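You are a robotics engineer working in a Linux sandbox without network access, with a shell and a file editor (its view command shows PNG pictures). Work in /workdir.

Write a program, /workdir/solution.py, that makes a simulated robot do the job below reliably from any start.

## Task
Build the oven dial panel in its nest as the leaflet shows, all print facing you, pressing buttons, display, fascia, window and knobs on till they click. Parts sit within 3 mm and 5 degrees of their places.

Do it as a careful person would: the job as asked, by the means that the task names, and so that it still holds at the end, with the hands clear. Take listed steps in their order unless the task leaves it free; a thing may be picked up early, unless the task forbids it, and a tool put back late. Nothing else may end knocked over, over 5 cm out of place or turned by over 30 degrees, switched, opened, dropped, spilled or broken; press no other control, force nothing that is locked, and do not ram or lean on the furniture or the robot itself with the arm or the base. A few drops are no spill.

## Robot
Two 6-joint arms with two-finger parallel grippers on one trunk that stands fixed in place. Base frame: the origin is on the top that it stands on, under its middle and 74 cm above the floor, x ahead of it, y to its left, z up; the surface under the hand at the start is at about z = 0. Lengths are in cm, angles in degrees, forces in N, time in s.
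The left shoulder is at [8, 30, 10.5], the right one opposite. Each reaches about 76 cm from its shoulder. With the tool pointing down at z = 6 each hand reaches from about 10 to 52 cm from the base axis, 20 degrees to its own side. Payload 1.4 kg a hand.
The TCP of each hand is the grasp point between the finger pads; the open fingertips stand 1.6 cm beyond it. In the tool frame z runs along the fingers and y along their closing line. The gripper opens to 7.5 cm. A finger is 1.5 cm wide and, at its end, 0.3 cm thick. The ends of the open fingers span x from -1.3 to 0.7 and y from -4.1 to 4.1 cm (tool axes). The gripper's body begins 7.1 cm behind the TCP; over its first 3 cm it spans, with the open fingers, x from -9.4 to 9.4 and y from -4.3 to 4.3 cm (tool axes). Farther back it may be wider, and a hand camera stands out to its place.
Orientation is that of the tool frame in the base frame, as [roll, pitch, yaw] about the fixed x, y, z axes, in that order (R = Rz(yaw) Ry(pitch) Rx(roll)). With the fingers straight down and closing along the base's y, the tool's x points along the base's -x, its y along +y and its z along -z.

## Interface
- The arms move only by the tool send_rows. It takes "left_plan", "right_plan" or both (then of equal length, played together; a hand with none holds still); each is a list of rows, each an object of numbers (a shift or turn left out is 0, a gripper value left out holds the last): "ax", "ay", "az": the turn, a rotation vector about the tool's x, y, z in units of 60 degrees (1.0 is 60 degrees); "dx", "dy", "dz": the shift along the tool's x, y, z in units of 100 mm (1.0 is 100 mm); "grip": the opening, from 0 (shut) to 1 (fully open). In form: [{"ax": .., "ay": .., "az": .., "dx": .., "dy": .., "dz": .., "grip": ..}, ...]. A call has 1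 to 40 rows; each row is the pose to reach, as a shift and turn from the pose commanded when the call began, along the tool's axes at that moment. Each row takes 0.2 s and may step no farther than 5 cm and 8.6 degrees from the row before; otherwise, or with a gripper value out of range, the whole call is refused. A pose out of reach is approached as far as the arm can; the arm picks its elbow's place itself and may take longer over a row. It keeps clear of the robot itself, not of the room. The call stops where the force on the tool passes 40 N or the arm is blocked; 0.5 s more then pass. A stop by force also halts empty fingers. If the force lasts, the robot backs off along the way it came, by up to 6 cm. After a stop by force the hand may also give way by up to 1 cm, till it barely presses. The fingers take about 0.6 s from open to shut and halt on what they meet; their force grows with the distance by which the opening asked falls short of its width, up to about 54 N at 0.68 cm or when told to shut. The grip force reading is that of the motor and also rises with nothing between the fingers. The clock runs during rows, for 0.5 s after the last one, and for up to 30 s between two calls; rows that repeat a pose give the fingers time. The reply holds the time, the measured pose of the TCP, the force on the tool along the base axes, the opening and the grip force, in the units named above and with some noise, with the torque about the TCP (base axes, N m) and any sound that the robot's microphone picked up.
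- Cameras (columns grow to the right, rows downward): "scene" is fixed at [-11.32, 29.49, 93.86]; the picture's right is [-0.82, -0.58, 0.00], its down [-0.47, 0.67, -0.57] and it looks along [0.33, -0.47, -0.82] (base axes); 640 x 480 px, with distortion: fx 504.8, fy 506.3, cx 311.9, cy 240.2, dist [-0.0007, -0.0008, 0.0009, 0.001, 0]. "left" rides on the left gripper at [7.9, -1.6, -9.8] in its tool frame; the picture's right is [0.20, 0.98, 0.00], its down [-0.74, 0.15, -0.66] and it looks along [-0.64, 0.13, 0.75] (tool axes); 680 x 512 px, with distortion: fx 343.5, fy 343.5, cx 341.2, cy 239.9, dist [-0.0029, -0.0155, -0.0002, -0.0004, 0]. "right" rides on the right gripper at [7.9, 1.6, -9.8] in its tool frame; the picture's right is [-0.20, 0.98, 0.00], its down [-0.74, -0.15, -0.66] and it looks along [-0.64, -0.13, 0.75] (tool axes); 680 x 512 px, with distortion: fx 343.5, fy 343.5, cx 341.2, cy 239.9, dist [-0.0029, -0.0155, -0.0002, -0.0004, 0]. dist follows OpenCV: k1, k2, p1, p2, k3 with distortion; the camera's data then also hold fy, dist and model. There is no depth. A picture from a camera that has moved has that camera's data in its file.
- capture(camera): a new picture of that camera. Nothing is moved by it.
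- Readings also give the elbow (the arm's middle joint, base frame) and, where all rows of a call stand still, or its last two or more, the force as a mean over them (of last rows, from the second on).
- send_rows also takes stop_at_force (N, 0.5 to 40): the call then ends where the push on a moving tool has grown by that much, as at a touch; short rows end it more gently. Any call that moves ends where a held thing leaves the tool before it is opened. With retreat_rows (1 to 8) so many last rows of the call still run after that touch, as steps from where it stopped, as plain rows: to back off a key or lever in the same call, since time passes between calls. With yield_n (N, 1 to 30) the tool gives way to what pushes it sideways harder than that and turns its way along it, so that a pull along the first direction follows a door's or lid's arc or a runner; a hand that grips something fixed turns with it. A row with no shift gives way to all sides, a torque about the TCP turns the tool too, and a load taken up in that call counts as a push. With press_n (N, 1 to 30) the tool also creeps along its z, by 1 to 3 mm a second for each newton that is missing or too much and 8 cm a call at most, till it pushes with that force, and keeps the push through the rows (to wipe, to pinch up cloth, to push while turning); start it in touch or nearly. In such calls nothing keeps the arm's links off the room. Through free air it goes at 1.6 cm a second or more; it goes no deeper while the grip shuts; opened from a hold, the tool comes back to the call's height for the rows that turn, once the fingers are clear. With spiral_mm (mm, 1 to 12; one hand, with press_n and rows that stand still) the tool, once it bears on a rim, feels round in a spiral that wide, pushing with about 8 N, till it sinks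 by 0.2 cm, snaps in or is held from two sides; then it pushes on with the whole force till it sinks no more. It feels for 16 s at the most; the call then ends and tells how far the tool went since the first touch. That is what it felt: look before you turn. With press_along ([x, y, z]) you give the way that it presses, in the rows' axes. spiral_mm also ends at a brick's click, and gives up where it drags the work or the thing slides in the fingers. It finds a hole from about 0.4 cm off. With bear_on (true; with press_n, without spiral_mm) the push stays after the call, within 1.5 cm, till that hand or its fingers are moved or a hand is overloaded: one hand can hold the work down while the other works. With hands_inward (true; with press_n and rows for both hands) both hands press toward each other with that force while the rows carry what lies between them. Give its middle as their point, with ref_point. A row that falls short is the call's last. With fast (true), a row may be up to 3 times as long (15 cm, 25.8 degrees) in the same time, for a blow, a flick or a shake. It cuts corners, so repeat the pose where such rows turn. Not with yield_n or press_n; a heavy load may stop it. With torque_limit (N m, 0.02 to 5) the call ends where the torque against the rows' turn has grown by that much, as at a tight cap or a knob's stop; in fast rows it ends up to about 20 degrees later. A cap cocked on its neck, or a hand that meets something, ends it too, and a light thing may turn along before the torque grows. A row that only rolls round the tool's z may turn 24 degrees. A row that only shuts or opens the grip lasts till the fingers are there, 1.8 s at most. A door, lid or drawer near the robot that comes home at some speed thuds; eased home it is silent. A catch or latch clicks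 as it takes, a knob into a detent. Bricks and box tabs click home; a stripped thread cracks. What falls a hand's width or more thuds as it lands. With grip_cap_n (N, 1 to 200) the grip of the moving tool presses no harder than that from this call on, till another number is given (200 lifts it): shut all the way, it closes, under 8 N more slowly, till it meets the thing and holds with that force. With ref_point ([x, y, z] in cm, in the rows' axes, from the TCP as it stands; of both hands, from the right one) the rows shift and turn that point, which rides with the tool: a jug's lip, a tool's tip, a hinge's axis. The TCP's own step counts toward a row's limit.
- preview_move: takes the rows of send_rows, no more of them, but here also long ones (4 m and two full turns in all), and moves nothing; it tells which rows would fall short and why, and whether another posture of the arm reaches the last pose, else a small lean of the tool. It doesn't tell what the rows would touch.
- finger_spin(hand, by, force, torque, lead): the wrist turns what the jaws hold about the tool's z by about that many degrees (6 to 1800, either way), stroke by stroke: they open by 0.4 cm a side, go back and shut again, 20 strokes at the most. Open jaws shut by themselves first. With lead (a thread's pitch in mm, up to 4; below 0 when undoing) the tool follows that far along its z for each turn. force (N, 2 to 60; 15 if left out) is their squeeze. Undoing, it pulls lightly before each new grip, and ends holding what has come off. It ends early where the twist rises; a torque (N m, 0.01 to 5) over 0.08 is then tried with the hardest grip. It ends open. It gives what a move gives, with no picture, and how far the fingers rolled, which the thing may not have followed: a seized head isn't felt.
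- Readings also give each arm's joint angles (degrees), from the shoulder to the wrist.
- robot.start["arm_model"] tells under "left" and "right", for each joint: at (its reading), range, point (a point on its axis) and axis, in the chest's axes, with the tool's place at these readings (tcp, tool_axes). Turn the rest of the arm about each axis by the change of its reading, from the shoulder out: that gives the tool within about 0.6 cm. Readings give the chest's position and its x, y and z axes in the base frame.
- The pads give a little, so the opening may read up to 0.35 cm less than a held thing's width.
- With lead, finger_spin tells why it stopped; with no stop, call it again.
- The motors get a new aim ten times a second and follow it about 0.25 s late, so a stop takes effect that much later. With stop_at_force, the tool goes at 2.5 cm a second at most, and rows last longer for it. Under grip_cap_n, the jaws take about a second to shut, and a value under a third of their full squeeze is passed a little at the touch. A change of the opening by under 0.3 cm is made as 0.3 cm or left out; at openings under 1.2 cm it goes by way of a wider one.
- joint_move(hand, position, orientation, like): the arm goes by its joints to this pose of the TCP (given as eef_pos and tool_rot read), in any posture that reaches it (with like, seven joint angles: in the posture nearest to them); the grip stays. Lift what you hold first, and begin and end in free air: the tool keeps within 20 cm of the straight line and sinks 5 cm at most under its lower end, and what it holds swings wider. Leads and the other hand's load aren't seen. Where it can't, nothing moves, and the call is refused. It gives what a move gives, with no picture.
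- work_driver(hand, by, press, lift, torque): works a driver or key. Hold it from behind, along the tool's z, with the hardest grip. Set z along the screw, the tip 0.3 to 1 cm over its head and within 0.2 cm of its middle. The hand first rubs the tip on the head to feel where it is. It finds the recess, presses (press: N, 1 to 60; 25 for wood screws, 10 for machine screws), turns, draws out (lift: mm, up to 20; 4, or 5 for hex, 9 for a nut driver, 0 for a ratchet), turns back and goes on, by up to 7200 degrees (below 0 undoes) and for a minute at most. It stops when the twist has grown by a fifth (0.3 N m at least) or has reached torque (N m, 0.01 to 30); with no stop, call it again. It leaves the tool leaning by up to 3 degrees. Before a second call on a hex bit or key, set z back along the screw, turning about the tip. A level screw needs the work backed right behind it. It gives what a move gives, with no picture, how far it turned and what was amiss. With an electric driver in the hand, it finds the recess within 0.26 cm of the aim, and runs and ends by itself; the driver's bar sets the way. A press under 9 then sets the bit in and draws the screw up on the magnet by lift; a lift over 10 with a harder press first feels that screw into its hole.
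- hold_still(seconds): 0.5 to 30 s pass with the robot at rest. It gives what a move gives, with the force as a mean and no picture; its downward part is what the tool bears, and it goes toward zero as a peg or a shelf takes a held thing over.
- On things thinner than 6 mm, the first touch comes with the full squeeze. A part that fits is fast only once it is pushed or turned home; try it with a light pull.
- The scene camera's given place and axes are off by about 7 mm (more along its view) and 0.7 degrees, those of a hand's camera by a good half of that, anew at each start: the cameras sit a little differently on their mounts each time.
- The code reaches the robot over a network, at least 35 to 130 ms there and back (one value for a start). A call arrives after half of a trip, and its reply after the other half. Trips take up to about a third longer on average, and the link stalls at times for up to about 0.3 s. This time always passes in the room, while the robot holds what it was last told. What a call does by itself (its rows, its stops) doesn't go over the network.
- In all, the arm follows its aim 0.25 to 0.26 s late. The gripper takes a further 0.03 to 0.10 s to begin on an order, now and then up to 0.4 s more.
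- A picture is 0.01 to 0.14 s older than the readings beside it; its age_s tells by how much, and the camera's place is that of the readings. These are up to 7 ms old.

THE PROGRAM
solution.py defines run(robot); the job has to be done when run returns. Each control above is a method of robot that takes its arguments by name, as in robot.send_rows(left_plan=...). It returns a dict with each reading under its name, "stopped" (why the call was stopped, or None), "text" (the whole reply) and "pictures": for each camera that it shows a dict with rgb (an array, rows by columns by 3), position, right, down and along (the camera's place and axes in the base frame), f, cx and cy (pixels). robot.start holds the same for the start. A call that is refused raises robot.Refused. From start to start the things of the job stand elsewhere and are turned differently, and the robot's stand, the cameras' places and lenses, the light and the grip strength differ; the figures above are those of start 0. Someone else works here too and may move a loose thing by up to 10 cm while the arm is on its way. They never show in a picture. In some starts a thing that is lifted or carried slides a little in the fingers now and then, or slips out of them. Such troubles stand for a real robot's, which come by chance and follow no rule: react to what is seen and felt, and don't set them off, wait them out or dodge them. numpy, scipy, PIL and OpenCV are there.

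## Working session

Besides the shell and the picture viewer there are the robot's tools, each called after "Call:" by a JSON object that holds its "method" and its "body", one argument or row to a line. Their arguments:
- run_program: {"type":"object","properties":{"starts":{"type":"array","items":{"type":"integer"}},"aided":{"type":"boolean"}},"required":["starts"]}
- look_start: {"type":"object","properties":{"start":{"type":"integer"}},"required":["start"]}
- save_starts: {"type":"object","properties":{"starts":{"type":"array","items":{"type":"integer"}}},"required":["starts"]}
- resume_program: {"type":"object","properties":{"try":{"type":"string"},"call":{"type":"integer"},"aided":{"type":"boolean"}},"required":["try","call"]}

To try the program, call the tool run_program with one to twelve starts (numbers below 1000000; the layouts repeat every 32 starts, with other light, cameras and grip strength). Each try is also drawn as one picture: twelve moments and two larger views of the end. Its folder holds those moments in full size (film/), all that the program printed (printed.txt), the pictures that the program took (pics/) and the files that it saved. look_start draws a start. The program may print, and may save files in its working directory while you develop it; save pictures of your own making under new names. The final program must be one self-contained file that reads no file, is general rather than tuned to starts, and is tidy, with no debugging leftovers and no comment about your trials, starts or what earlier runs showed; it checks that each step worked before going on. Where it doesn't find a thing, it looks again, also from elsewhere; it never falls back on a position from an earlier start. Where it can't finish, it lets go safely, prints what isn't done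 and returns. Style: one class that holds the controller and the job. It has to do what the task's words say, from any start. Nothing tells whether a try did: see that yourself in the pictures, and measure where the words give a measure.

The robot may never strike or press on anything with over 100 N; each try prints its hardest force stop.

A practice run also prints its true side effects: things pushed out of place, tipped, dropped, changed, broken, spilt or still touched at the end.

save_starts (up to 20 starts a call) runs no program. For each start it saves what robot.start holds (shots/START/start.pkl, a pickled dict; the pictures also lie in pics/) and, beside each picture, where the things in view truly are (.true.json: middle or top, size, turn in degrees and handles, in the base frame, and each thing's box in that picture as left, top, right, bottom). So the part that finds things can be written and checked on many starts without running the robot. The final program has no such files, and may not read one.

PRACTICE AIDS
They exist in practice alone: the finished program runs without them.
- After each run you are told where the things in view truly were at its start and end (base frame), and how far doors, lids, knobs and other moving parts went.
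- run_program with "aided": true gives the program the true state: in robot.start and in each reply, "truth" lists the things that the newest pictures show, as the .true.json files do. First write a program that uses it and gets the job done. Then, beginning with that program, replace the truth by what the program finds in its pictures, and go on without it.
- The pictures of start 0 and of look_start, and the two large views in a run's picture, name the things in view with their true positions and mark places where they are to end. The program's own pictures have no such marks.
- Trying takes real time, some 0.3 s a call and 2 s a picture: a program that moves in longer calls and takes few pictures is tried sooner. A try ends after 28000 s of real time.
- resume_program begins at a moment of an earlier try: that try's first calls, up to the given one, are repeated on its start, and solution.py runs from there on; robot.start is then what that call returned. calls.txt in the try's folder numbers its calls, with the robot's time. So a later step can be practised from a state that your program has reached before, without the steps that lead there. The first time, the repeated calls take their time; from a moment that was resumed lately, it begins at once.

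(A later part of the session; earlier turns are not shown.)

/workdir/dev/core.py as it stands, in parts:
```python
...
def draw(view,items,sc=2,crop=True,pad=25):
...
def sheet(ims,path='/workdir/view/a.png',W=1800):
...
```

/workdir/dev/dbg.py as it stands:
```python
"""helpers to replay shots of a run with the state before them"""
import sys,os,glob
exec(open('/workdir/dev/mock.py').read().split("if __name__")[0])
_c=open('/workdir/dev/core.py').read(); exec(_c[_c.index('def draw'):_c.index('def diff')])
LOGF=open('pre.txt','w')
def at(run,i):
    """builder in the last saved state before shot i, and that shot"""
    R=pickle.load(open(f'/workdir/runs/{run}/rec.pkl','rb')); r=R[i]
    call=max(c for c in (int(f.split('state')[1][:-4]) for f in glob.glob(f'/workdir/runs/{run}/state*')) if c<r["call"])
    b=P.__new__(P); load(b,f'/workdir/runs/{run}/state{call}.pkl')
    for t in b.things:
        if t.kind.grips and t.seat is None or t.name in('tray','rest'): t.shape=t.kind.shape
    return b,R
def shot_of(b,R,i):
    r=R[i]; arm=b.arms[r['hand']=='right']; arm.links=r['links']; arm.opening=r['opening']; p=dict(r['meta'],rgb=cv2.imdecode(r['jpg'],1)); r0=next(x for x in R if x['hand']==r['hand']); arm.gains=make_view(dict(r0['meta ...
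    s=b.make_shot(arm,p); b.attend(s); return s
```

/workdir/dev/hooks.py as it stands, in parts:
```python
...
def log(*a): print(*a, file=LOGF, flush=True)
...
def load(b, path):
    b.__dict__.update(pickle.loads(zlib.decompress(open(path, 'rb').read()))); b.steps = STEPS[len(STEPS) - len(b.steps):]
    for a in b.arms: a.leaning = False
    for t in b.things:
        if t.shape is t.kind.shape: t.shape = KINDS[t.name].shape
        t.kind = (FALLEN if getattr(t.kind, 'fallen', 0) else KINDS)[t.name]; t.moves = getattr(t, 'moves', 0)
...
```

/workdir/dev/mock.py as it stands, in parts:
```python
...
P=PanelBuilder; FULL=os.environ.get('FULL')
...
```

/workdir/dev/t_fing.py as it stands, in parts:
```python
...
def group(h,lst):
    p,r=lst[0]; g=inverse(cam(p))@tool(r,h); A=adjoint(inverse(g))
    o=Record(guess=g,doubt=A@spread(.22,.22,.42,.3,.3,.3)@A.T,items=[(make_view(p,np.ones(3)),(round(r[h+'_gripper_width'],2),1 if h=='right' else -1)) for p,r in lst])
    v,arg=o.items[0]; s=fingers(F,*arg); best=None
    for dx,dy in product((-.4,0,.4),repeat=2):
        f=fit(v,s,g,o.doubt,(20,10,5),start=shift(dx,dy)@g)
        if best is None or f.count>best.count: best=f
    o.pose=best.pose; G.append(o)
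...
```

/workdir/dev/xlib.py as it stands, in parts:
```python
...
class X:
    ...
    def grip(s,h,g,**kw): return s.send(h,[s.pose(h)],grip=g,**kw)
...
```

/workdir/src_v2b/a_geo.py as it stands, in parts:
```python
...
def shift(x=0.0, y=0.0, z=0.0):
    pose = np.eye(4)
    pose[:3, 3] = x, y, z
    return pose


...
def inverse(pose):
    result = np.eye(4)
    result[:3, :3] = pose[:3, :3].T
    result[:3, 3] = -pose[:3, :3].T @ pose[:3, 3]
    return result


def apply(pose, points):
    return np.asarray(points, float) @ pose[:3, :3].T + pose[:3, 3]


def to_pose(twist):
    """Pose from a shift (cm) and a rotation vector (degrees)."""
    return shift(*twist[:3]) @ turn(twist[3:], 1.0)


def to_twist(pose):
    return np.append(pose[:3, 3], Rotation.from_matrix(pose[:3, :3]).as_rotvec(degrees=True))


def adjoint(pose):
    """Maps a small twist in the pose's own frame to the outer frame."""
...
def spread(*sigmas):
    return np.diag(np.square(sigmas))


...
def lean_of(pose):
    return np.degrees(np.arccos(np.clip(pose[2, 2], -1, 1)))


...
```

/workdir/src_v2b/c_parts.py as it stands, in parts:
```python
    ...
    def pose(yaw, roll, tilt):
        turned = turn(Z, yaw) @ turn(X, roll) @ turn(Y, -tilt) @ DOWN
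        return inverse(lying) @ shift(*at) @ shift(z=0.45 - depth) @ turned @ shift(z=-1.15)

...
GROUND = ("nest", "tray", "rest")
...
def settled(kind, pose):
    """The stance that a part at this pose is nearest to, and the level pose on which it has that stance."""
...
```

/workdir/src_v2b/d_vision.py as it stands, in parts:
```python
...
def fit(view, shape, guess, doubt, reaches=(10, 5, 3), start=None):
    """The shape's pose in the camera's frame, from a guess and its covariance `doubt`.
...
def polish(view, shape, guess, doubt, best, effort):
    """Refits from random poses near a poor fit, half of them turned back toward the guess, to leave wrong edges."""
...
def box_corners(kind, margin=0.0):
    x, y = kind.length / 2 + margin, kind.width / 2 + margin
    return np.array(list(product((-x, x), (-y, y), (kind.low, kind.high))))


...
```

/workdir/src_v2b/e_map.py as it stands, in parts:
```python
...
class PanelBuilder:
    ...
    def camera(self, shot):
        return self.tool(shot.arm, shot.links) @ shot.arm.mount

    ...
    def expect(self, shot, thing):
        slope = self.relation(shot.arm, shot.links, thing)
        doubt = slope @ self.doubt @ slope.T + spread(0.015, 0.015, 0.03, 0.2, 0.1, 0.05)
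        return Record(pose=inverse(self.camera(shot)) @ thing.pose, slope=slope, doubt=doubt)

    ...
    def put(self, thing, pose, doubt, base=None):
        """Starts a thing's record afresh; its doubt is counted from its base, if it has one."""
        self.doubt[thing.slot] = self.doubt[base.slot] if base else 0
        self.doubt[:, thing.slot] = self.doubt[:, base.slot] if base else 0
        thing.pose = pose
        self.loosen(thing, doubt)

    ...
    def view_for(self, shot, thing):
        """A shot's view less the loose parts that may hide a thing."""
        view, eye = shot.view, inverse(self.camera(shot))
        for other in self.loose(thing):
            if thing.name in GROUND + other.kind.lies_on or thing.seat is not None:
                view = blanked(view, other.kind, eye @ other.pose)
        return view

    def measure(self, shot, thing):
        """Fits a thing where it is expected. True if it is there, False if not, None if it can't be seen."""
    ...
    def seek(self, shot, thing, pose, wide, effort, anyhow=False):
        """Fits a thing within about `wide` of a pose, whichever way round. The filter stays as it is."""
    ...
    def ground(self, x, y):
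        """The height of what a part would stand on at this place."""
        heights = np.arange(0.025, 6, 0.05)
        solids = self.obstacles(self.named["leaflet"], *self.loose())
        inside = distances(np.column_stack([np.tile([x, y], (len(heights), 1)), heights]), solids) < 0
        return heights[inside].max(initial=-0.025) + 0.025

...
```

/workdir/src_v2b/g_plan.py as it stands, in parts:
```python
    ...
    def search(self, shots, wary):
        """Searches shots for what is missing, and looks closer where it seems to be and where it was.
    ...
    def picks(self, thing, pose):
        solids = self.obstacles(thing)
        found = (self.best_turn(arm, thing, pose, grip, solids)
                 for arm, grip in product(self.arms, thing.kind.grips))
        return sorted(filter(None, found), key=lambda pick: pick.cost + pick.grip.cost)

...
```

View /workdir/view/a.png

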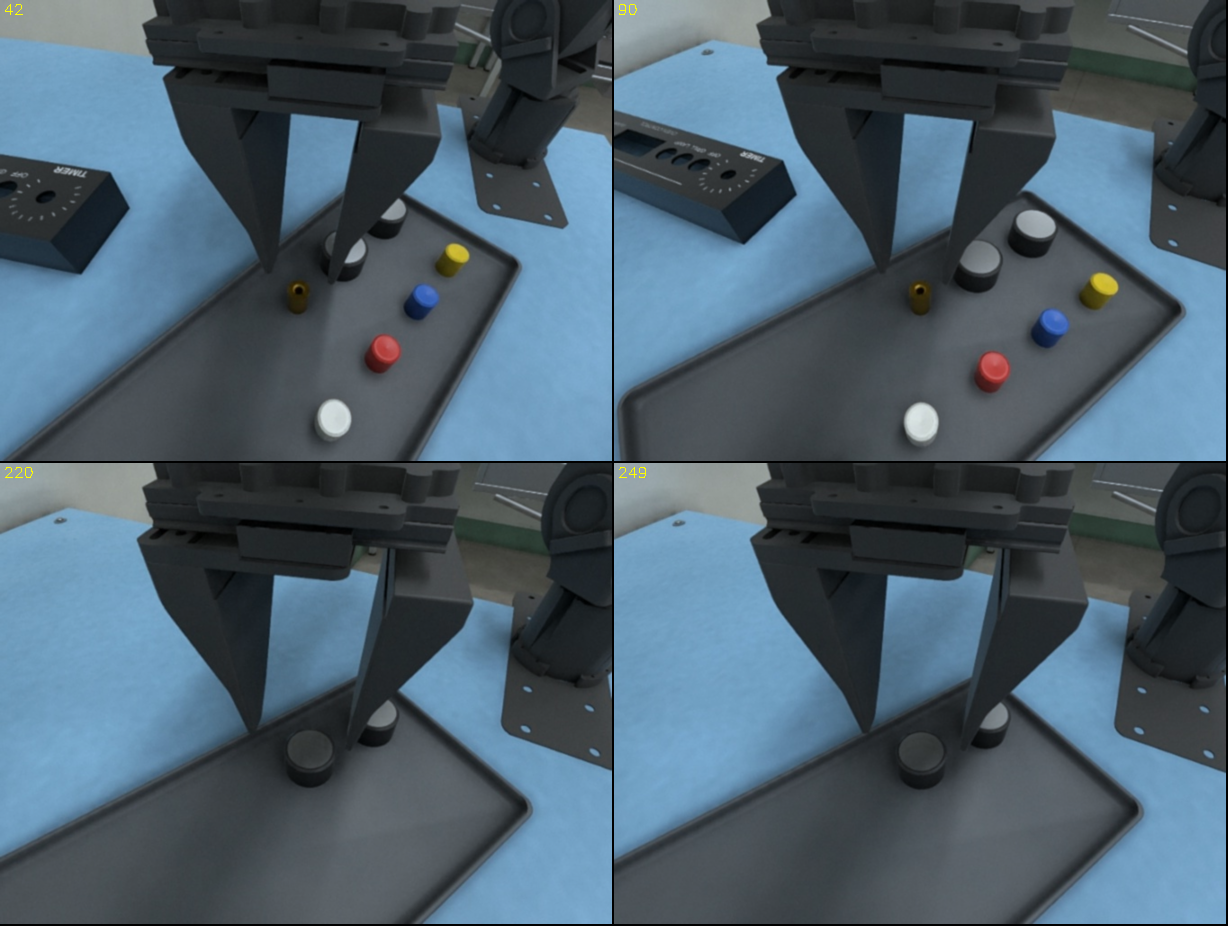

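```bash
cd /workdir; grep -h -B1 "HITCH.*where it was" runs/0{19,20,24,28}_start*/log.txt | grep -v "^--" | cut -c1-90 | paste - - | head -40; echo; cat runs/0{20,24,28}_start*/log.txt | grep " accept " | awk '{n=$3; s=substr($4,2); if (s<0.56) print n, s, $5}' | sort | tr '\n' ';'
```

```text
      last seek s0.03 n1	HITCH the yellow isn't where it was call 291 shot 68 in build>advance>take>examine
      last seek s0.02 n0	HITCH the white isn't where it was call 347 shot 85 in build>advance>take>examine
      last seek s0.08 n4	HITCH the knob isn't where it was call 561 shot 126 in build>advance>take>examine
      last seek s0.01 n0	HITCH the green isn't where it was call 359 shot 83 in build>advance>take>examine
      last seek s0.03 n1	HITCH the orange isn't where it was call 250 shot 58 in build>advance>take>examine
      last seek s0.39 n168	HITCH the fascia isn't where it was call 541 shot 143 in build>advance>take>examine
      last seek s0.05 n3	HITCH the spacer isn't where it was call 107 shot 27 in build>advance>take>examine
      last seek s0.09 n5	HITCH the knob isn't where it was call 689 shot 182 in build>advance>take>examine
      last seek s0.38 n188	HITCH the fascia isn't where it was call 545 shot 130 in build>advance>take>examine
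      last seek s0.20 n33	HITCH the display isn't where it was call 29 shot 12 in build>advance>take>examine
      last seek s0.05 n36	HITCH the board isn't where it was call 193 shot 47 in build>advance>take>examine
      last seek s0.04 n2	HITCH the spacer isn't where it was call 132 shot 32 in build>advance>take>examine
      last seek s0.04 n1	HITCH the green isn't where it was call 417 shot 97 in build>advance>take>examine
      last seek s0.08 n16	HITCH the plate isn't where it was call 34 shot 14 in build>advance>take>examine
      last seek s0.03 n1	HITCH the red isn't where it was call 238 shot 56 in build>advance>take>examine
      last seek s0.45 n29	HITCH the spacer isn't where it was call 180 shot 45 in build>advance>take>examine
      last seek s0.45 n29	HITCH the spacer again isn't where it was call 293 shot 91 in build>advance>take>examine
      last seek s0.40 n25	HITCH the knob isn't where it was call 829 shot 221 in build>advance>take>examine
      last seek s0.44 n28	HITCH the knob again isn't where it was call 904 shot 250 in build>advance>take>examine

knob 0.45 n29;knob 0.46 n29;knob 0.51 n32;knob 0.52 n32;knob 0.55 n35;knob 0.55 n35;spacer 0.47 n30;spacer 0.47 n30;spacer 0.49 n32;spacer 0.51 n32;spacer 0.51 n33;spacer 0.52 n33;spacer 0.53 n35;spacer 0.54 n35;spacer 0.54 n35;spacer 0.55 n35;spacer 0.55 n35;spacer 0.55 n36;window 0.53 n63;window 0.54 n64;window 0.55 n66;
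```

```bash
cd /workdir; cat > dev/scores.py <<'E'
import glob,re,collections,numpy as np,sys
D=collections.defaultdict(list); calls=[]
for f in sorted(sum((glob.glob(f'/workdir/runs/{r}_start*/log.txt') for r in sys.argv[1:]),[])):
    L=open(f).read().split('\n')
    for i,l in enumerate(L):
        if l.startswith('SURVEY'): c0=int(l.split()[2])
        if l.startswith('  leaflet'):
            for n,c,s in re.findall(r'(\w+) [-\d.,]+ c(\d+) s(\d+)',l):
                if int(c)<200: D[n].append((int(c)/100*(int(s)/100)**2,f.split('/')[3][4:].replace('start','')))
            m=re.search(r'call (\d+)',L[i+1]); calls.append((int(m.group(1))-c0 if m else -1,f.split('/')[3][9:], re.findall(r'(\w+) MISSING',l)))
for n,v in D.items():
    v.sort(); print(n,' '.join('%.2f(%s)'%x for x in v[:6]),'median %.2f'%v[len(v)//2][0])
print(sorted(calls,reverse=True)[:14], np.median([c[0] for c in calls]), len(calls))
E
python dev/scores.py 020 024 028
```

```text
leaflet 0.00(100) 0.00(100) 0.00(102) 0.00(103) 0.00(103) 0.00(103) median 0.00
tray 0.34(103) 0.35(103) 0.35(103) 0.35(103) 0.36(75) 0.37(92) median 0.50
rest 0.12(82) 0.23(94) 0.24(89) 0.25(84) 0.25(77) 0.26(79) median 0.58
plate 0.24(73) 0.27(94) 0.28(91) 0.29(104) 0.29(105) 0.30(79) median 0.38
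fascia 0.13(85) 0.22(90) 0.23(93) 0.24(81) 0.24(90) 0.24(93) median 0.36
board 0.23(70) 0.23(86) 0.23(97) 0.23(104) 0.23(91) 0.23(89) median 0.28
window 0.36(105) 0.37(86) 0.38(86) 0.38(86) 0.39(73) 0.39(86) median 0.64
display 0.29(100) 0.29(81) 0.33(86) 0.34(90) 0.35(96) 0.35(84) median 0.52
knob 0.17(87) 0.18(105) 0.18(97) 0.18(107) 0.18(107) 0.19(107) median 0.31
red 0.36(70) 0.37(95) 0.39(92) 0.40(78) 0.40(92) 0.43(72) median 0.59
orange 0.32(73) 0.38(105) 0.41(92) 0.43(73) 0.46(97) 0.47(81) median 0.57
yellow 0.38(103) 0.42(95) 0.44(97) 0.45(82) 0.48(85) 0.49(92) median 0.56
white 0.29(100) 0.29(103) 0.29(103) 0.30(105) 0.30(91) 0.30(100) median 0.47
blue 0.31(91) 0.33(74) 0.36(81) 0.36(92) 0.37(78) 0.38(93) median 0.49
green 0.34(107) 0.35(102) 0.39(107) 0.39(72) 0.40(87) 0.41(81) median 0.52
spacer 0.22(72) 0.24(98) 0.24(93) 0.25(86) 0.26(87) 0.26(73) median 0.36
[(110, '107', []), (105, '87', []), (104, '85', ['fascia']), (103, '85', ['fascia']), (97, '85', []), (79, '86', []), (78, '86', []), (78, '73', []), (72, '107', []), (68, '86', []), (66, '72', []), (65, '86', []), (64, '94', []), (62, '87', [])] 32.0 79
```

```bash
cd /workdir; grep -h -B3 "out of reach, approached.*row" runs/0{19,20,24,28}_start*/log.txt | grep "take\|seat \|set down\|TEXT" | cut -c1-210; L=runs/028_start106/log.txt; n=$(grep -n "HITCH" $L | head -1 | cut -d: -f1); sed -n "$((n-7)),$((n+22))p" $L | cut -c1-200
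```

```text
      TEXT ['left hand out of reach, approached as far as the arm can: row 7 (row 7: joint 4 at its end (1 is at the shoulder); short by 0.4 cm and 3.0 degrees)'] call 396
  take spacer [20.   29.73  0.6 ] left tilt 54 w 1.2 ONTO cost 2.1 q [-49.   1. 146.  55.  20. -35.] call 366
      TEXT ["left hand out of reach, approached as far as the arm can: row 27 (row 27: the arm would meet the robot's body; short by 0.2 cm and 5.0 degrees)"] call 367
  take spacer [19.38 29.74  0.6 ] left tilt 54 w 1.2 ONTO cost 2.5 q [-51.   0. 147.  55.  19. -34.] call 405
      TEXT ["left hand out of reach, approached as far as the arm can: row 25 (row 25: the arm would meet the robot's body; short by 0.2 cm and 3.0 degrees)"] call 406
    eased [-45.1    9.12  -0.65] F [-0.6, 0.0, -0.4]
      #15 accept board s0.75 n515 [37.76 29.62  0.14] yaw 0.0 lean 0.3 
STEP plate [0. 0. 0.] call 49 clock 144.7 real 559 cpu 85
  take plate [21.18 11.51  0.01] right tilt 0 w 5.8  cost 0.1 q [73. 51. 53. 70. -1.  3.] call 49
      #16 accept plate s0.59 n138 [21.16 12.25 -0.04] yaw -103.2 lean 0.0 
      #17 plate s0.53 n122 True moved [-0.12 -0.   -0.11  0.05 -0.02  0.01]
    settle 0 calls [-0.13  0.03  0.05] [-0.26  0.1   0.36]
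HITCH the fingers met something over the plate call 56 shot 18 in build>advance>take
SURVEY call 56 shot 18
  leaflet 56.0,-10.8,-87 c184 s0; tray 23.1,-51.4,111 c75 s87; rest 37.5,12.2,-92 c80 s95; plate 21.1,11.4,-103 c1218 s67; fascia 42.9,-49.9,-102 c50 s85; board 37.7,30.0,-0 c62 s73; window 41.2,7.7,8
STEP plate [0. 0. 0.] call 115 clock 342.1 real 852 cpu 172
HITCH there is no way to take the plate call 115 shot 42 in build>advance>plan
SURVEY call 115 shot 42
  leaflet 56.0,-10.8,-87 c184 s0; tray 23.1,-51.6,111 c74 s87; rest 37.6,12.2,-92 c81 s95; plate 21.1,11.4,-103 c1246 s67; fascia 42.9,-49.9,-102 c50 s84; board 37.7,30.0,-0 c68 s72; window 41.2,7.7,8
STEP plate [0. 0. 0.] call 170 clock 526.8 real 1157 cpu 262
  take plate [21.12 11.43 -0.12] left tilt 15 w 5.8  cost 1.3 q [-63.  14. 119.  59.  11. -39.] call 170
      #65 nest s0.87 n24 True moved [ 0.   -0.36 -0.16 -0.39  0.14 -0.26]
      #65 accept plate s0.73 n168 [21.16 11.51  0.01] yaw -103.4 lean 0.4 FALLEN
      #66 plate s0.73 n168 True moved [ 0.02 -0.01  0.08 -0.14  0.24  0.16]
    settle 1 calls [-0.05  0.07 -0.07] [ 0.35 -0.4  -0.11]
    settle 5 calls [-0.02  0.02  0.02] [-0.46  0.04 -0.37]
    taken: w 5.74 off [-0.08  0.   -0.03  0.    0.47  0.  ]
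  set down at [13.65 -0.46  0.  ] -90 lean 0 q [-76.  36.  85.  77.   1. -13.]
      #67 held plate s0.71 n102 | s0.72 n102 vs taken [ 0.02 -0.    0.02 -0.32  0.32  0.5 ] w 5.74
      #67 nest s0.82 n172 True moved [-0.19 -0.23  0.   -0.51  0.4  -0.07]
      stage 0.40 [ 0.04 -0.11  0.34] F [0.9, -1.0, 0.1]
      stage -0.10 [0.   0.03 0.2 ] F [-0.6, -2.0, 4.2]
      stage -0.10 [ 0.01 -0.01  0.17] F [1.1, -1.8, 5.8]
    lower: left 0.17 [ 0.01 -0.01  0.17] [-0.18  0.04  0.1 ] F [1.1, -1.8, 5.8]
    eased [-15.01 -14.94  -0.63] F [1.4, -1.3, 0.3]
```

```bash
cd /workdir/dev; python rv.py 028_start106 "16:plate:0,0,680,512;17:plate:0,0,680,512" 1.0; L=../runs/028_start103/log.txt; n=$(grep -n "HITCH the arm" $L | head -1 | cut -d: -f1); sed -n "$((n-7)),$((n+1))p" $L | cut -c1-200
```

```text
      #91 held white s0.86 n9 | s0.92 n11 vs taken [ 0.    0.02  0.    0.04 -1.62  0.  ] w 1.29
      #91 nest s0.78 n409 True moved [ 0.04 -0.49  0.08 -0.89  0.   -0.05]
      #91 board s0.74 n557 True moved [-0.04 -0.03 -0.    0.09  0.16 -0.05]
      #92 held white s0.95 n10 | s0.75 n18 SLID [  0.1    0.12  -0.07   0.11 -19.1    0.02] w 1.29
      #92 nest s0.81 n406 True moved [-0.05 -0.02 -0.02 -0.06  0.07  0.04]
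      #92 board s0.73 n538 True moved [-0.02 -0.01 -0.01  0.08  0.14  0.02]
      TEXT ['left hand out of reach, approached as far as the arm can: row 7 (row 7: joint 4 at its end (1 is at the shoulder); short by 0.4 cm and 3.0 degrees)'] call 396
HITCH the arm met something: left hand out of reach, approached as far as the arm can call 396 shot 93 in build>advance>seat>insert>settle>steer>send
SURVEY call 396 shot 93
```

View /workdir/view/a.png

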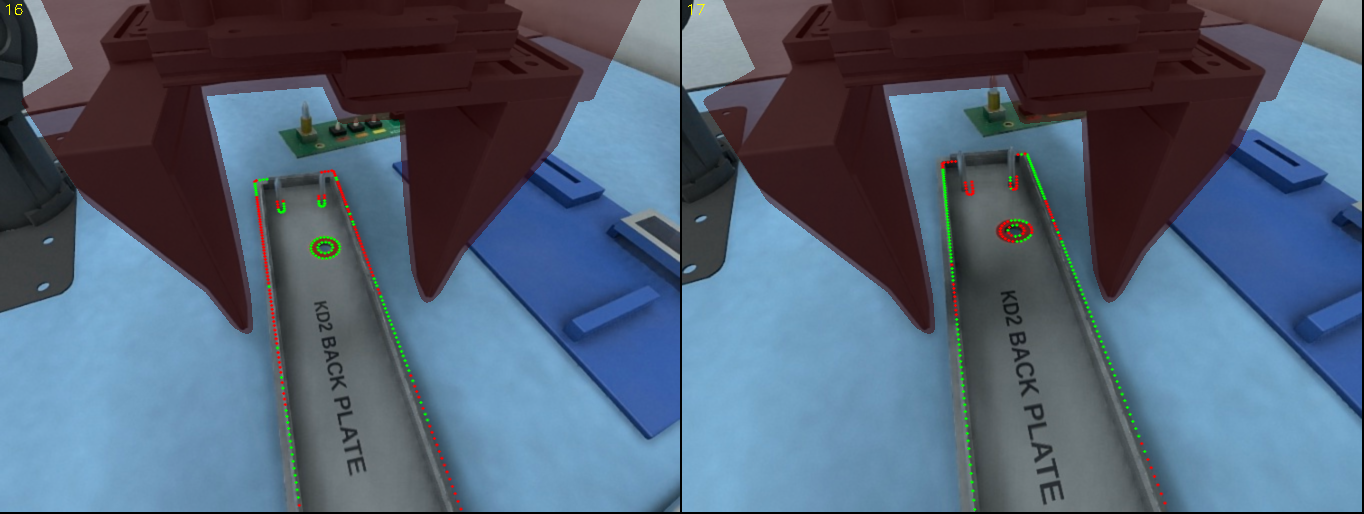

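```bash
cd /workdir/dev; export OMP_NUM_THREADS=1 OPENBLAS_NUM_THREADS=1; cat > /tmp/t1.py <<'E'
exec(open('/workdir/dev/dbg.py').read())
b,R=at('028_start106',16); b.surveying=True
s=shot_of(b,R,16); t=b.named['plate']
for n in GROUND:
    r=b.measure(s,b.named[n]); x=b.named[n].result; print(n,r,round(x.share,2),x.samples)
e=b.expect(s,t); print('doubt',np.sqrt(np.diag(e.doubt)))
r=b.seek(s,t,t.pose,.6,240); print('seek',r.share,r.count,r.merit,to_twist(inverse(e.pose)@r.pose))
v=b.view_for(s,t)
rng=np.random.default_rng(1); D=e.doubt*4+spread(.3,.3,.3,1,1,1); L=np.linalg.cholesky(D); F=[]
for i in range(200):
    f=fit(v,t.shape,e.pose,D,(10,5,3),e.pose@to_pose(.6*L@rng.normal(size=6))); F.append(f)
F.sort(key=lambda f:-f.merit)
for f in F[:60:6]: print('%.2f %.0f'%(f.share,f.merit),to_twist(inverse(e.pose)@f.pose))
sheet([draw(v,[(t.shape,p)],1.0) for p in (e.pose,F[0].pose)])
E
python /tmp/t1.py
```

```text
nest None 0.0 0
tray None 0.0 0
rest True 0.94 77
doubt [0.15 0.18 0.12 0.35 0.21 0.28]
seek 0.6606348933176481 151.94602546305907 100.38084632182867 [ 0.1  -0.24  0.33 -0.5  -0.13 -0.06]
0.66 101 [ 0.1  -0.24  0.33 -0.47 -0.13 -0.06]
0.66 101 [ 0.1  -0.24  0.33 -0.46 -0.13 -0.06]
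0.66 100 [ 0.1  -0.24  0.33 -0.48 -0.14 -0.06]
0.66 100 [ 0.09 -0.24  0.33 -0.46 -0.13 -0.06]
0.66 100 [ 0.1  -0.24  0.33 -0.49 -0.14 -0.06]
0.66 100 [ 0.1  -0.24  0.33 -0.47 -0.13 -0.06]
0.66 100 [ 0.1  -0.24  0.33 -0.46 -0.13 -0.06]
0.66 100 [ 0.1  -0.24  0.33 -0.47 -0.16 -0.06]
0.56 73 [-0.4  -0.04 -0.36 -0.94  1.56  1.17]
0.55 71 [-0.36 -0.03 -0.35 -0.45  1.85  1.05]
```

View /workdir/view/a.png

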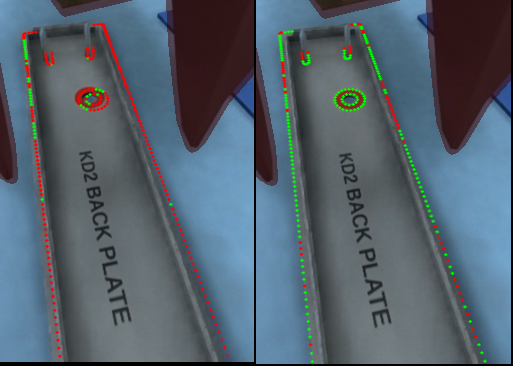

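```bash
cd /workdir/dev; export OMP_NUM_THREADS=1 OPENBLAS_NUM_THREADS=1; cat > /tmp/t1.py <<'E'
exec(open('/workdir/dev/dbg.py').read())
for c in (115,170):
    b=P.__new__(P); load(b,f'/workdir/runs/028_start106/state{c}.pkl'); t=b.named['plate']; print(t.pose[:3,3],lean_of(t.pose),apply(t.pose,box_corners(t.kind))[:,2], [(p.arm.hand,round(p.cost,1),p.grip.tilt) for p in b.picks(t,t.pose)])
E
python /tmp/t1.py; L=../runs/028_start97/log.txt; n=$(grep -n "seat blue" $L | head -1 | cut -d: -f1); sed -n "$((n-6)),$((n+200))p" $L | awk '/SEATED/{print; exit} {print}' | grep -v "stage\|nest\|settle\|push 8\|push 15\|push 22" | cut -c1-130
```

```text
[21.15 11.38 -0.2 ] 6.839298072614773 [-0.69  2.09 -0.01  2.77 -0.4   2.38  0.29  3.07] []
[21.12 11.43 -0.12] 5.1230997041889434 [-0.42  2.37  0.1   2.89 -0.35  2.44  0.17  2.96] [('left', np.float64(1.3), np.int64(15)), ('right', np.float64(1.4), 0), ('left', np.float64(1.5), 0), ('left', np.float64(1.2), np.int64(15)), ('left', np.float64(1.3), np.int64(15)), ('left', np.float64(2.8), np.int64(15)), ('left', np.float64(2.0), np.int64(30)), ('left', np.float64(2.5), np.int64(15)), ('left', np.float64(2.0), np.int64(30)), ('left', np.float64(3.5), np.int64(30)), ('left', np.float64(4.0), np.int64(30))]
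      #91 board s0.44 n36 True moved [-0.   -0.09 -0.01  0.02 -0.   -0.01]
      #91 blue s0.56 n24 True moved [ 0.02 -0.06 -0.19  0.35  0.92 -0.11]
    taken: w 1.27 off [ 0.02  0.    0.06  0.   -0.01  0.  ]
  seat blue q [-43.  13. 110.  67.  11. -48.] call 373
      #92 held blue s0.55 n6 | s0.78 n8 vs taken [-0.01  0.03 -0.02  0.28  1.94 -0.04] w 1.27
      #92 board s0.70 n176 True moved [ 0.03 -0.01 -0.13 -0.17 -0.06 -0.13]
      #93 held blue s0.55 n6 | s0.78 n8 vs taken [-0.    0.04 -0.01  0.34  2.19 -0.05] w 1.27
      #93 board s0.74 n164 True moved [ 0.04  0.   -0.12 -0.11 -0.04 -0.07]
      #94 held blue s0.49 n5 | s0.72 n7 vs taken [-0.02  0.01 -0.03  0.    1.86 -0.02] w 1.27
      #94 board s0.74 n162 True moved [ 0.04 -0.   -0.1  -0.08 -0.02 -0.06]
    lower: left -0.06 [-0.01  0.04 -0.06] [0.08 0.07 0.06] F [0.0, 0.1, 1.0]
    push 30 [ 0.36 -0.06 -1.27 -1.31 -0.91 -0.63] F [0.9, -1.3, 31.0]
    eased [ 0.13  0.12 -0.55] F [-1.4, 1.0, 0.8]
      #95 held blue s0.57 n6 | s0.78 n8 vs taken [-0.01  0.03 -0.01  0.36  1.97 -0.05] w 1.27
      #95 board s0.75 n169 True moved [ 0.    0.06 -0.07 -0.1  -0.03  0.11]
      #96 held blue s0.57 n6 | s0.84 n9 vs taken [-0.02  0.04 -0.02  0.34  1.58 -0.05] w 1.27
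      #96 board s0.75 n165 True moved [ 0.02  0.02 -0.05 -0.06 -0.01  0.05]
    lower: left -0.25 [-0.06  0.07 -0.25] [0.04 0.04 0.03] F [1.4, -2.1, 0.9]
    push 30 [ 0.38 -0.09 -1.31 -0.43 -0.56  0.61] F [-0.8, 0.2, 29.8]
    eased [ 0.17  0.03 -0.64] F [-0.4, 1.0, -0.1]
      #97 held blue s0.54 n5 | s0.81 n8 vs taken [-0.01  0.02 -0.01  0.16  2.09 -0.03] w 1.27
      #97 board s0.78 n173 True moved [-0.    0.02 -0.08 -0.13 -0.01  0.02]
      #98 held blue s0.58 n6 | s0.80 n8 vs taken [-0.02  0.03 -0.02  0.34  1.62 -0.05] w 1.27
      #98 board s0.76 n166 True moved [ 0.01  0.02 -0.07 -0.04 -0.   -0.02]
    lower: left -0.10 [ 0.01 -0.   -0.1 ] [-0.06 -0.09  0.09] F [2.9, -2.1, 1.9]
    push 30 [ 0.37 -0.12 -1.3  -1.15 -1.19  0.6 ] F [0.5, -0.1, 29.3]
    eased [ 0.18  0.05 -0.63] F [-1.7, 0.4, -0.5]
      #99 held blue s0.50 n5 | s0.74 n8 vs taken [-0.01  0.02 -0.02  0.2   1.82 -0.03] w 1.27
      #99 board s0.76 n170 True moved [ 0.04  0.04 -0.06 -0.06  0.01  0.07]
      #100 held blue s0.45 n4 | s0.68 n7 vs taken [-0.01  0.02 -0.02  0.07  2.16 -0.02] w 1.27
      #100 board s0.75 n163 True moved [ 0.    0.02 -0.05 -0.08  0.01  0.  ]
      #101 held blue s0.52 n5 | s0.77 n8 vs taken [-0.01  0.04 -0.01  0.36  1.7  -0.05] w 1.27
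      #101 board s0.75 n166 True moved [ 0.    0.   -0.04 -0.08  0.01  0.03]
    lower: left -0.08 [ 0.    0.   -0.08] [-0.03 -0.04  0.03] F [0.8, 0.1, 0.9]
    push 30 [ 0.39 -0.19 -1.29 -1.32 -0.6  -1.4 ] F [0.6, 0.7, 29.7]
    eased [ 0.22 -0.05 -0.62] F [-1.3, 1.0, 0.5]
      #102 held blue s0.57 n6 | s0.79 n8 vs taken [-0.01  0.04 -0.01  0.32  1.86 -0.05] w 1.27
      #102 board s0.75 n167 True moved [ 0.02 -0.04 -0.11 -0.05 -0.06 -0.06]
      #103 held blue s0.59 n6 | s0.83 n9 vs taken [-0.01  0.04 -0.01  0.33  1.71 -0.05] w 1.27
      #103 board s0.75 n164 True moved [ 0.04 -0.   -0.07 -0.08 -0.06 -0.07]
    lower: left -0.04 [ 0.05  0.01 -0.04] [-0.09 -0.1  -0.01] F [1.0, -0.8, 2.5]
    push 30 [ 0.36 -0.08 -1.29 -1.48 -0.48  0.62] F [0.1, -0.7, 32.0]
    eased [ 0.18  0.1  -0.61] F [0.2, -0.2, 0.7]
      #104 held blue s0.45 n4 | s0.71 n7 vs taken [-0.01  0.03 -0.02  0.18  2.13 -0.04] w 1.27
      #104 board s0.76 n167 True moved [-0.01  0.04 -0.03 -0.06  0.01 -0.02]
      #105 held blue s0.47 n5 | s0.69 n7 vs taken [-0.01  0.03 -0.01  0.3   2.07 -0.04] w 1.27
      #105 board s0.75 n166 True moved [-0.05  0.02 -0.04 -0.07  0.01  0.06]
      #106 held blue s0.58 n6 | s0.79 n8 vs taken [-0.01  0.03 -0.01  0.34  1.71 -0.04] w 1.27
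      #106 board s0.76 n168 True moved [ 0.    0.01 -0.03 -0.04  0.01  0.01]
    lower: left -0.13 [ 0.03 -0.02 -0.13] [-0.02 -0.04  0.07] F [-0.1, -0.1, 2.1]
    push 30 [ 0.36 -0.22 -1.28 -0.54 -0.81  1.36] F [-0.2, -1.9, 31.6]
    eased [ 0.2  -0.04 -0.61] F [0.7, 1.2, 0.5]
      #107 held blue s0.58 n6 | s0.83 n9 vs taken [-0.    0.03 -0.01  0.32  1.89 -0.05] w 1.27
      #107 board s0.77 n173 True moved [ 0.   -0.   -0.04 -0.06 -0.03 -0.08]
      #108 held blue s0.44 n4 | s0.65 n7 vs taken [-0.01  0.03 -0.01  0.29  1.51 -0.04] w 1.27
      #108 board s0.74 n158 True moved [ 0.03 -0.   -0.03 -0.05 -0.03 -0.01]
    lower: left -0.03 [ 0.08 -0.03 -0.03] [-0.09 -0.11  0.01] F [-1.0, 0.6, -0.4]
      TEXT ['heard: snap'] call 486
    push 30 [ 0.42 -0.03 -1.13 -1.05 -1.67  0.61] F [0.1, 1.0, 28.5]
    eased [ 0.16 -0.01 -0.77] F [-0.8, 1.5, 0.6]
      #109 board s0.68 n174 True moved [ 0.05 -0.01 -0.04 -0.11 -0.08  0.07]
      #109 at seat blue s0.81 n34
    height seen 0.08
    SEATED blue [-0.01  0.    0.08  0.    0.27  0.  ]
```

```bash
cd /workdir; cat > dev/pushes.py <<'E'
import glob,re,sys
names=sys.argv[2].split(',')
for f in sorted(glob.glob(f'/workdir/runs/{sys.argv[1]}/log.txt')):
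    on=False; out=[]
    for l in open(f):
        if l.startswith('  seat '): on=l.split()[1] in names; on and out.append('\n  '+f.split('/')[3][9:]+' '+l.split()[1][:3]+' '+l[l.index('q ['):l.index(']')].replace('.','').replace('  ',' '))
        elif l.startswith('  take'): on=False
        elif on:
            v=re.findall(r'-?\d+\.\d*',l)
            if 'lower: left' in l: out.append('| L%s F%.0f'%(v[0],float(v[-1])))
            elif l.startswith('    push') or l.startswith('    rub'): out.append('%s:%s'%(l.split()[1],v[2]))
            elif 'heard' in l: out.append('*')
            elif 'eased' in l: out.append('e(%s %s %s)'%tuple(v[:3]))
            elif 'height seen' in l: out.append('h'+l.split()[-1])
    print(' '.join(out),end='')
E
python dev/pushes.py "028_start97" red,orange,yellow,white,blue,green | cut -c1-330;  python dev/pushes.py "028_start103" red,orange,yellow,white,blue,green | cut -c1-330; python dev/pushes.py "028_start9[689]" red,orange,yellow,white,blue,green | cut -c1-330
```

```text
  97 red q [ 4  1 119 60  0 -6 | L0.05 F2 * 8:-0.13 e(-0. 0.02 -0.06) h-0.01 
  97 ora q [-11 -7 127 61 -0 -81 | L-0.07 F2 8:-0.17 * 15:-0.34 e(0.06 0.07 -0.19) h0.02 
  97 yel q [-15 -6 126 60  0 -77 | L-0.13 F1 * 8:-0.32 e(0. -0.05 -0.27) h0.0 
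  97 whi q [-20  5 114 60  0 19 | L0.02 F1 8:-0.09 * 15:-0.23 e(0.01 0.07 -0.12) h-0.06 
  97 blu q [-43 13 110 67 11 -48 | L-0.06 F1 8:-0.74 15:-0.92 22:-0.99 30:-1.27 e(0.13 0.12 -0.55) | L-0.25 F1 8:-0.77 15:-0.9 22:-0.99 30:-1.31 e(0.17 0.03 -0.64) | L-0.10 F2 8:-0.79 15:-0.89 22:-0.94 30:-1.3 e(0.18 0.05 -0.63) | L-0.08 F1 8:-0.73 15:-0.88 22:-0.95 30:-1.29 e(0.22 -0.05 -0.62) | L-0.04 F2 8:-0.69 15:-0.86 22:-0
  97 gre q [-39  6 114 60  1 -53 | L-0.15 F0 8:-0.28 * 15:-0.43 e(0.03 0.02 -0.29) h-0.03

  103 red q [-20 -11 128 48  5 20 | L0.03 F3 * 8:-0.15 e(0.03 0.03 -0.04) h-0.06 
  103 ora q [-33  1 118 61  0 -58 | L-0.12 F2 8:-0.23 * 15:-0.36 e(0.09 0.07 -0.25) h-0.08 
  103 yel q [-36  3 117 61  0 -54 | L0.04 F4 * 8:-0.15 e(0.12 0.07 -0.08) h0.0 
  103 whi q [-33 27 90 75 -8 32 | L-0.12 F1 e(-25.06 -3.16 -3.54) 
  103 whi q [-37 15 103 63  1 37 | L0.09 F4 * 8:-0.12 e(-0.01 0.04 0.) h-0.03 
  103 blu q [58 36 71 61 10 30 | L0.00 F2 8:-0.22 * 15:-0.43 e(-0.08 0.04 -0.12) h-0.09 
  103 gre q [-51 20 96 64 -0 -39 | L0.10 F1 8:-0.04 15:-0.13 22:-0.19 30:-0.7 e(0.04 0.05 0.11) | L0.08 F3 8:-0.04 15:-0.14 22:-0.24 30:-0.71 e(0.05 0.08 0.1) | L0.08 F4 8:-0.02 15:-0.09 22:-0.18 30:-0.66 e(-0.09 0.03 0.14) | L-0.18 F2 8:-0.41 * 15:-0.58 e(0.27 0.08 -0.4) h-0.05

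  96 red q [ 34 11 107 60 -2 -35 | L-0.16 F0 8:-0.36 * 15:-0.52 e(0.02 0.22 -0.35) h-0.06 
  96 ora q [ 43  8 112 60 -2 46 | L-0.01 F2 8:-0.14 * 15:-0.27 e(-0.07 0.1 -0.1) h-0.1 
  96 yel q [ 40  5 114 59 -2 49 | L0.05 F4 * 8:-0.15 e(-0.14 0.08 -0.05) h-0.08 
  96 whi q [ 12  1 118 59 -2 -13 | L-0.07 F3 * 8:-0.29 e(-0. 0.15 -0.19) h-0.02 
  96 blu q [ -2 -9 128 60 -2 -89 | L-0.05 F0 8:-0.16 * 15:-0.33 e(0.04 -0.01 -0.17) h-0.08 
  96 gre q [ -6 -9 128 60 -2 -85 | L-0.19 F2 8:-0.34 * 15:-0.49 e(0.04 -0.01 -0.34) h-0.09
  98 red q [ 5  2 117 61 -0 -3 | L-0.02 F2 * 8:-0.17 e(-0.04 0.03 -0.12) h-0.05 
  98 ora q [ -9 -5 125 63 -0 -79 | L0.02 F2 8:-0.33 * 15:-0.48 e(0.09 -0.03 -0.39) h-0.06 
  98 yel q [-24  1 122 64 13 -64 | L-0.09 F2 8:-0.26 * 15:-0.4 e(0.07 0.05 -0.25) h0.01 
  98 whi q [-19  7 113 61 -1 20 | L-0.06 F2 8:-0.21 * 15:-0.34 e(-0.01 0.07 -0.27) h-0.05 
  98 blu q [-34  4 116 62 -0 -54 | L-0.03 F3 * 8:-0.22 e(0.07 0.05 -0.14) h-0.0 
  98 gre q [-37  6 113 63 -1 -52 | L-0.02 F4 * 8:-0.2 e(0.04 -0.01 -0.11) h0.01
  99 red q [ 5  5 115 63 -2 -6 | L-0.06 F1 8:-0.21 * 15:-0.27 e(-0.02 0.14 -0.22) h-0.1 
  99 ora q [ -9 -3 124 63 -2 -82 | L-0.12 F2 * 8:-0.32 e(0.04 -0.02 -0.27) h-0.06 
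  99 yel q [-13 -3 123 64 -3 -78 | L-0.09 F1 8:-0.27 * 15:-0.38 e(0.14 0.05 -0.3) h-0.02 
  99 whi q [-18  9 112 63 -2 17 | L-0.07 F1 8:-0.16 * 15:-0.26 e(-0.03 0.16 -0.17) h-0.05 
  99 blu q [-33  6 114 63 -2 -59 | L-0.06 F3 * 8:-0.24 e(0.19 0.06 -0.2) h-0.0 
  99 gre q [-36  7 113 63 -2 -56 | L-0.00 F2 * 8:-0.2 e(0.11 0.05 -0.14) h-0.0
```

```bash
cd /workdir/dev; grep -n -A9 "take blue" ../runs/028_start97/log.txt | cut -c1-150; python rv.py 028_start97 "90:blue:200,120,300,240;91:blue:200,120,300,240;92:blue*:200,120,300,240;92:raw:200,120,300,240;95:raw:200,120,300,240;87:raw:200,120,300,240" 1.6
```

```text
343:  take blue [ 26.62 -16.09   2.2 ] left tilt 15 w 1.4  cost 0.4 q [-56.  51.  57.  69. -14. 100.] call 364
344-      #90 nest s0.78 n149 True moved [ 0.05 -0.22 -0.05 -0.48  0.15 -0.21]
345-      #90 accept blue s0.71 n31 [ 26.83 -15.66   1.93] yaw -0.8 lean 8.0 
346-      #91 nest s0.72 n205 True moved [ 0.02 -0.06 -0.01 -0.14  0.   -0.05]
347-      #91 board s0.44 n36 True moved [-0.   -0.09 -0.01  0.02 -0.   -0.01]
348-      #91 blue s0.56 n24 True moved [ 0.02 -0.06 -0.19  0.35  0.92 -0.11]
349-    settle 0 calls [-0.07 -0.03  0.32] [-0.48 -0.02 -0.01]
350-    settle 1 calls [ 0.    0.01 -0.12] [-0.01 -0.03 -0.24]
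351-    taken: w 1.27 off [ 0.02  0.    0.06  0.   -0.01  0.  ]
352-  seat blue q [-43.  13. 110.  67.  11. -48.] call 373
```

View /workdir/view/a.png

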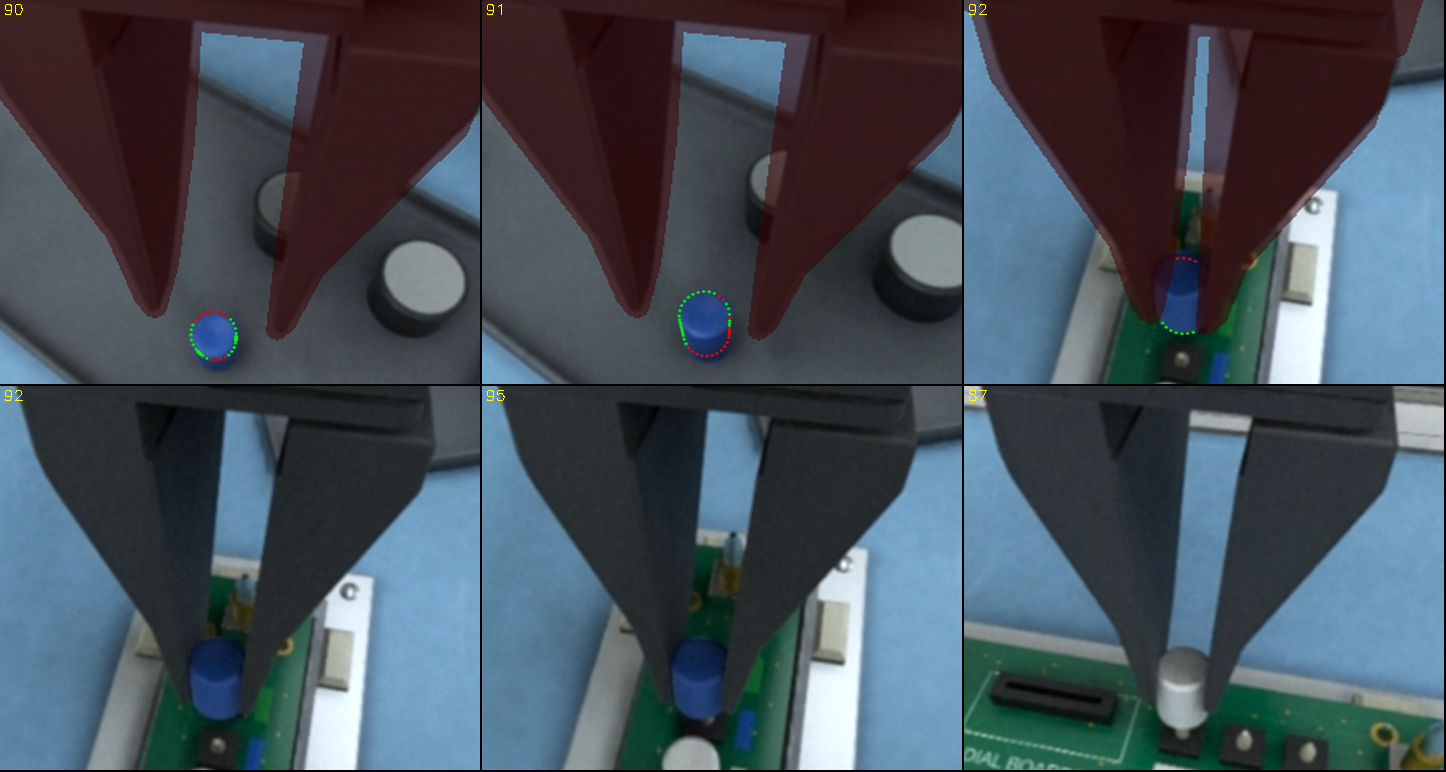

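```bash
cd /workdir; grep " accept " runs/0{19,20,24,28}_start*/log.txt | grep "spacer\|red\|orange\|yellow\|white\|blue\|green\|knob" | awk '{l=$NF; if (l=="FALLEN") next; if (l>0.6) print}' | cut -c6-130; grep " accept " runs/0{19,20,24,28}_start*/log.txt | grep -c "spacer\|red\|orange\|yellow\|white\|blue\|green\|knob"; grep " accept " runs/0{19,20,24,28}_start*/log.txt | grep "plate\|fascia\|window" | awk '{l=$NF; if (l=="FALLEN") next; if (l>1.2) print}' | cut -c6-130
```

```text
019_start33/log.txt:      #66 accept yellow s0.92 n40 [34.47  0.12  1.85] yaw 59.9 lean 2.6
020_start75/log.txt:      #145 accept knob s0.45 n29 [ 19.42 -11.63   2.28] yaw 0.0 lean 0.7
028_start97/log.txt:      #78 accept yellow s0.92 n40 [34.47  0.07  1.85] yaw 60.0 lean 2.7 
028_start97/log.txt:      #90 accept blue s0.71 n31 [ 26.83 -15.66   1.93] yaw -0.8 lean 8.0 
028_start97/log.txt:      #156 accept knob s0.75 n48 [ 32.94 -17.97   2.44] yaw -0.0 lean 0.8 
514
```

```bash
cd /workdir/dev; export OMP_NUM_THREADS=1 OPENBLAS_NUM_THREADS=1; cat > /tmp/t1.py <<'E'
exec(open('/workdir/dev/dbg.py').read())
ims=[]
for run,i,name in (('028_start97',90,'blue'),('028_start97',78,'yellow'),('019_start33',66,'yellow'),('028_start97',156,'knob'),('020_start75',145,'knob')):
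    b,R=at(run,i); b.surveying=True
    s=shot_of(b,R,i); f=[x for x in R[i]['fits'] if x[0]==name][0]; p=b.camera(s)@f[1]
    t=min((t for t in b.things if t.name==name and t.seat is None),key=lambda t:np.linalg.norm((t.pose-p)[:3,3])); 
    if name=='yellow': t.pose=shift(*p[:2,3],1.8)
    for n in GROUND: b.measure(s,b.named[n])
    r=b.seek(s,t,t.pose,.6,240); pose=b.camera(s)@r.pose; level,stance=settled(t.kind,pose); h=b.ground(*level[:2,3])
    b.put(t,shift(z=h)@level@stance,adjoint(inverse(stance))@spread(20,20,.03,.2,.2,.1)@adjoint(inverse(stance)).T); e=b.expect(s,t); task=b.view_for(s,t),t.shape,e.pose,e.doubt
    a=polish(*task,fit(*task,(6,4,3),r.pose),50); a2=polish(*task,fit(*task,(10,5,3)),50)
    print(run,i,name,'free %.2f %.0f'%(r.share,r.merit),pose[:3,3],'ground',h,'flat %.2f %.0f'%(a.share,a.merit),(b.camera(s)@a.pose)[:3,3],'flat2 %.2f %.0f'%(a2.share,a2.merit),np.sqrt(np.diag(e.doubt)))
    ims+=[draw(task[0],[(t.shape,x.pose)],3) for x in (r,a)]
sheet(ims)
E
python /tmp/t1.py
```

```text
028_start97 90 blue free 0.65 18 [ 26.75 -15.86   1.93] ground 0.4500000000000001 flat 0.45 9 [ 26.69 -15.91   2.23] flat2 0.45 9 [20.   20.    0.07  0.31  0.29  0.41]
028_start97 78 yellow free 0.82 30 [34.67  0.14  1.57] ground 0.0 flat 0.72 23 [34.64  0.11  1.72] flat2 0.70 22 [20.   20.    0.08  0.3   0.31  0.41]
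019_start33 66 yellow free 0.86 32 [34.6   0.21  1.61] ground 0.0 flat 0.75 25 [34.58  0.19  1.73] flat2 0.75 25 [20.   20.    0.08  0.3   0.31  0.42]
028_start97 156 knob free 0.75 36 [ 32.9  -17.99   2.58] ground 0.4500000000000001 flat 0.63 26 [ 32.96 -17.96   2.35] flat2 0.63 25 [20.   20.    0.07  0.35  0.32  0.44]
020_start75 145 knob free 0.45 13 [ 19.39 -11.58   2.38] ground 0.3500000000000001 flat 0.39 10 [ 19.43 -11.69   2.19] flat2 0.39 10 [20.   20.    0.07  0.31  0.31  0.45]
```

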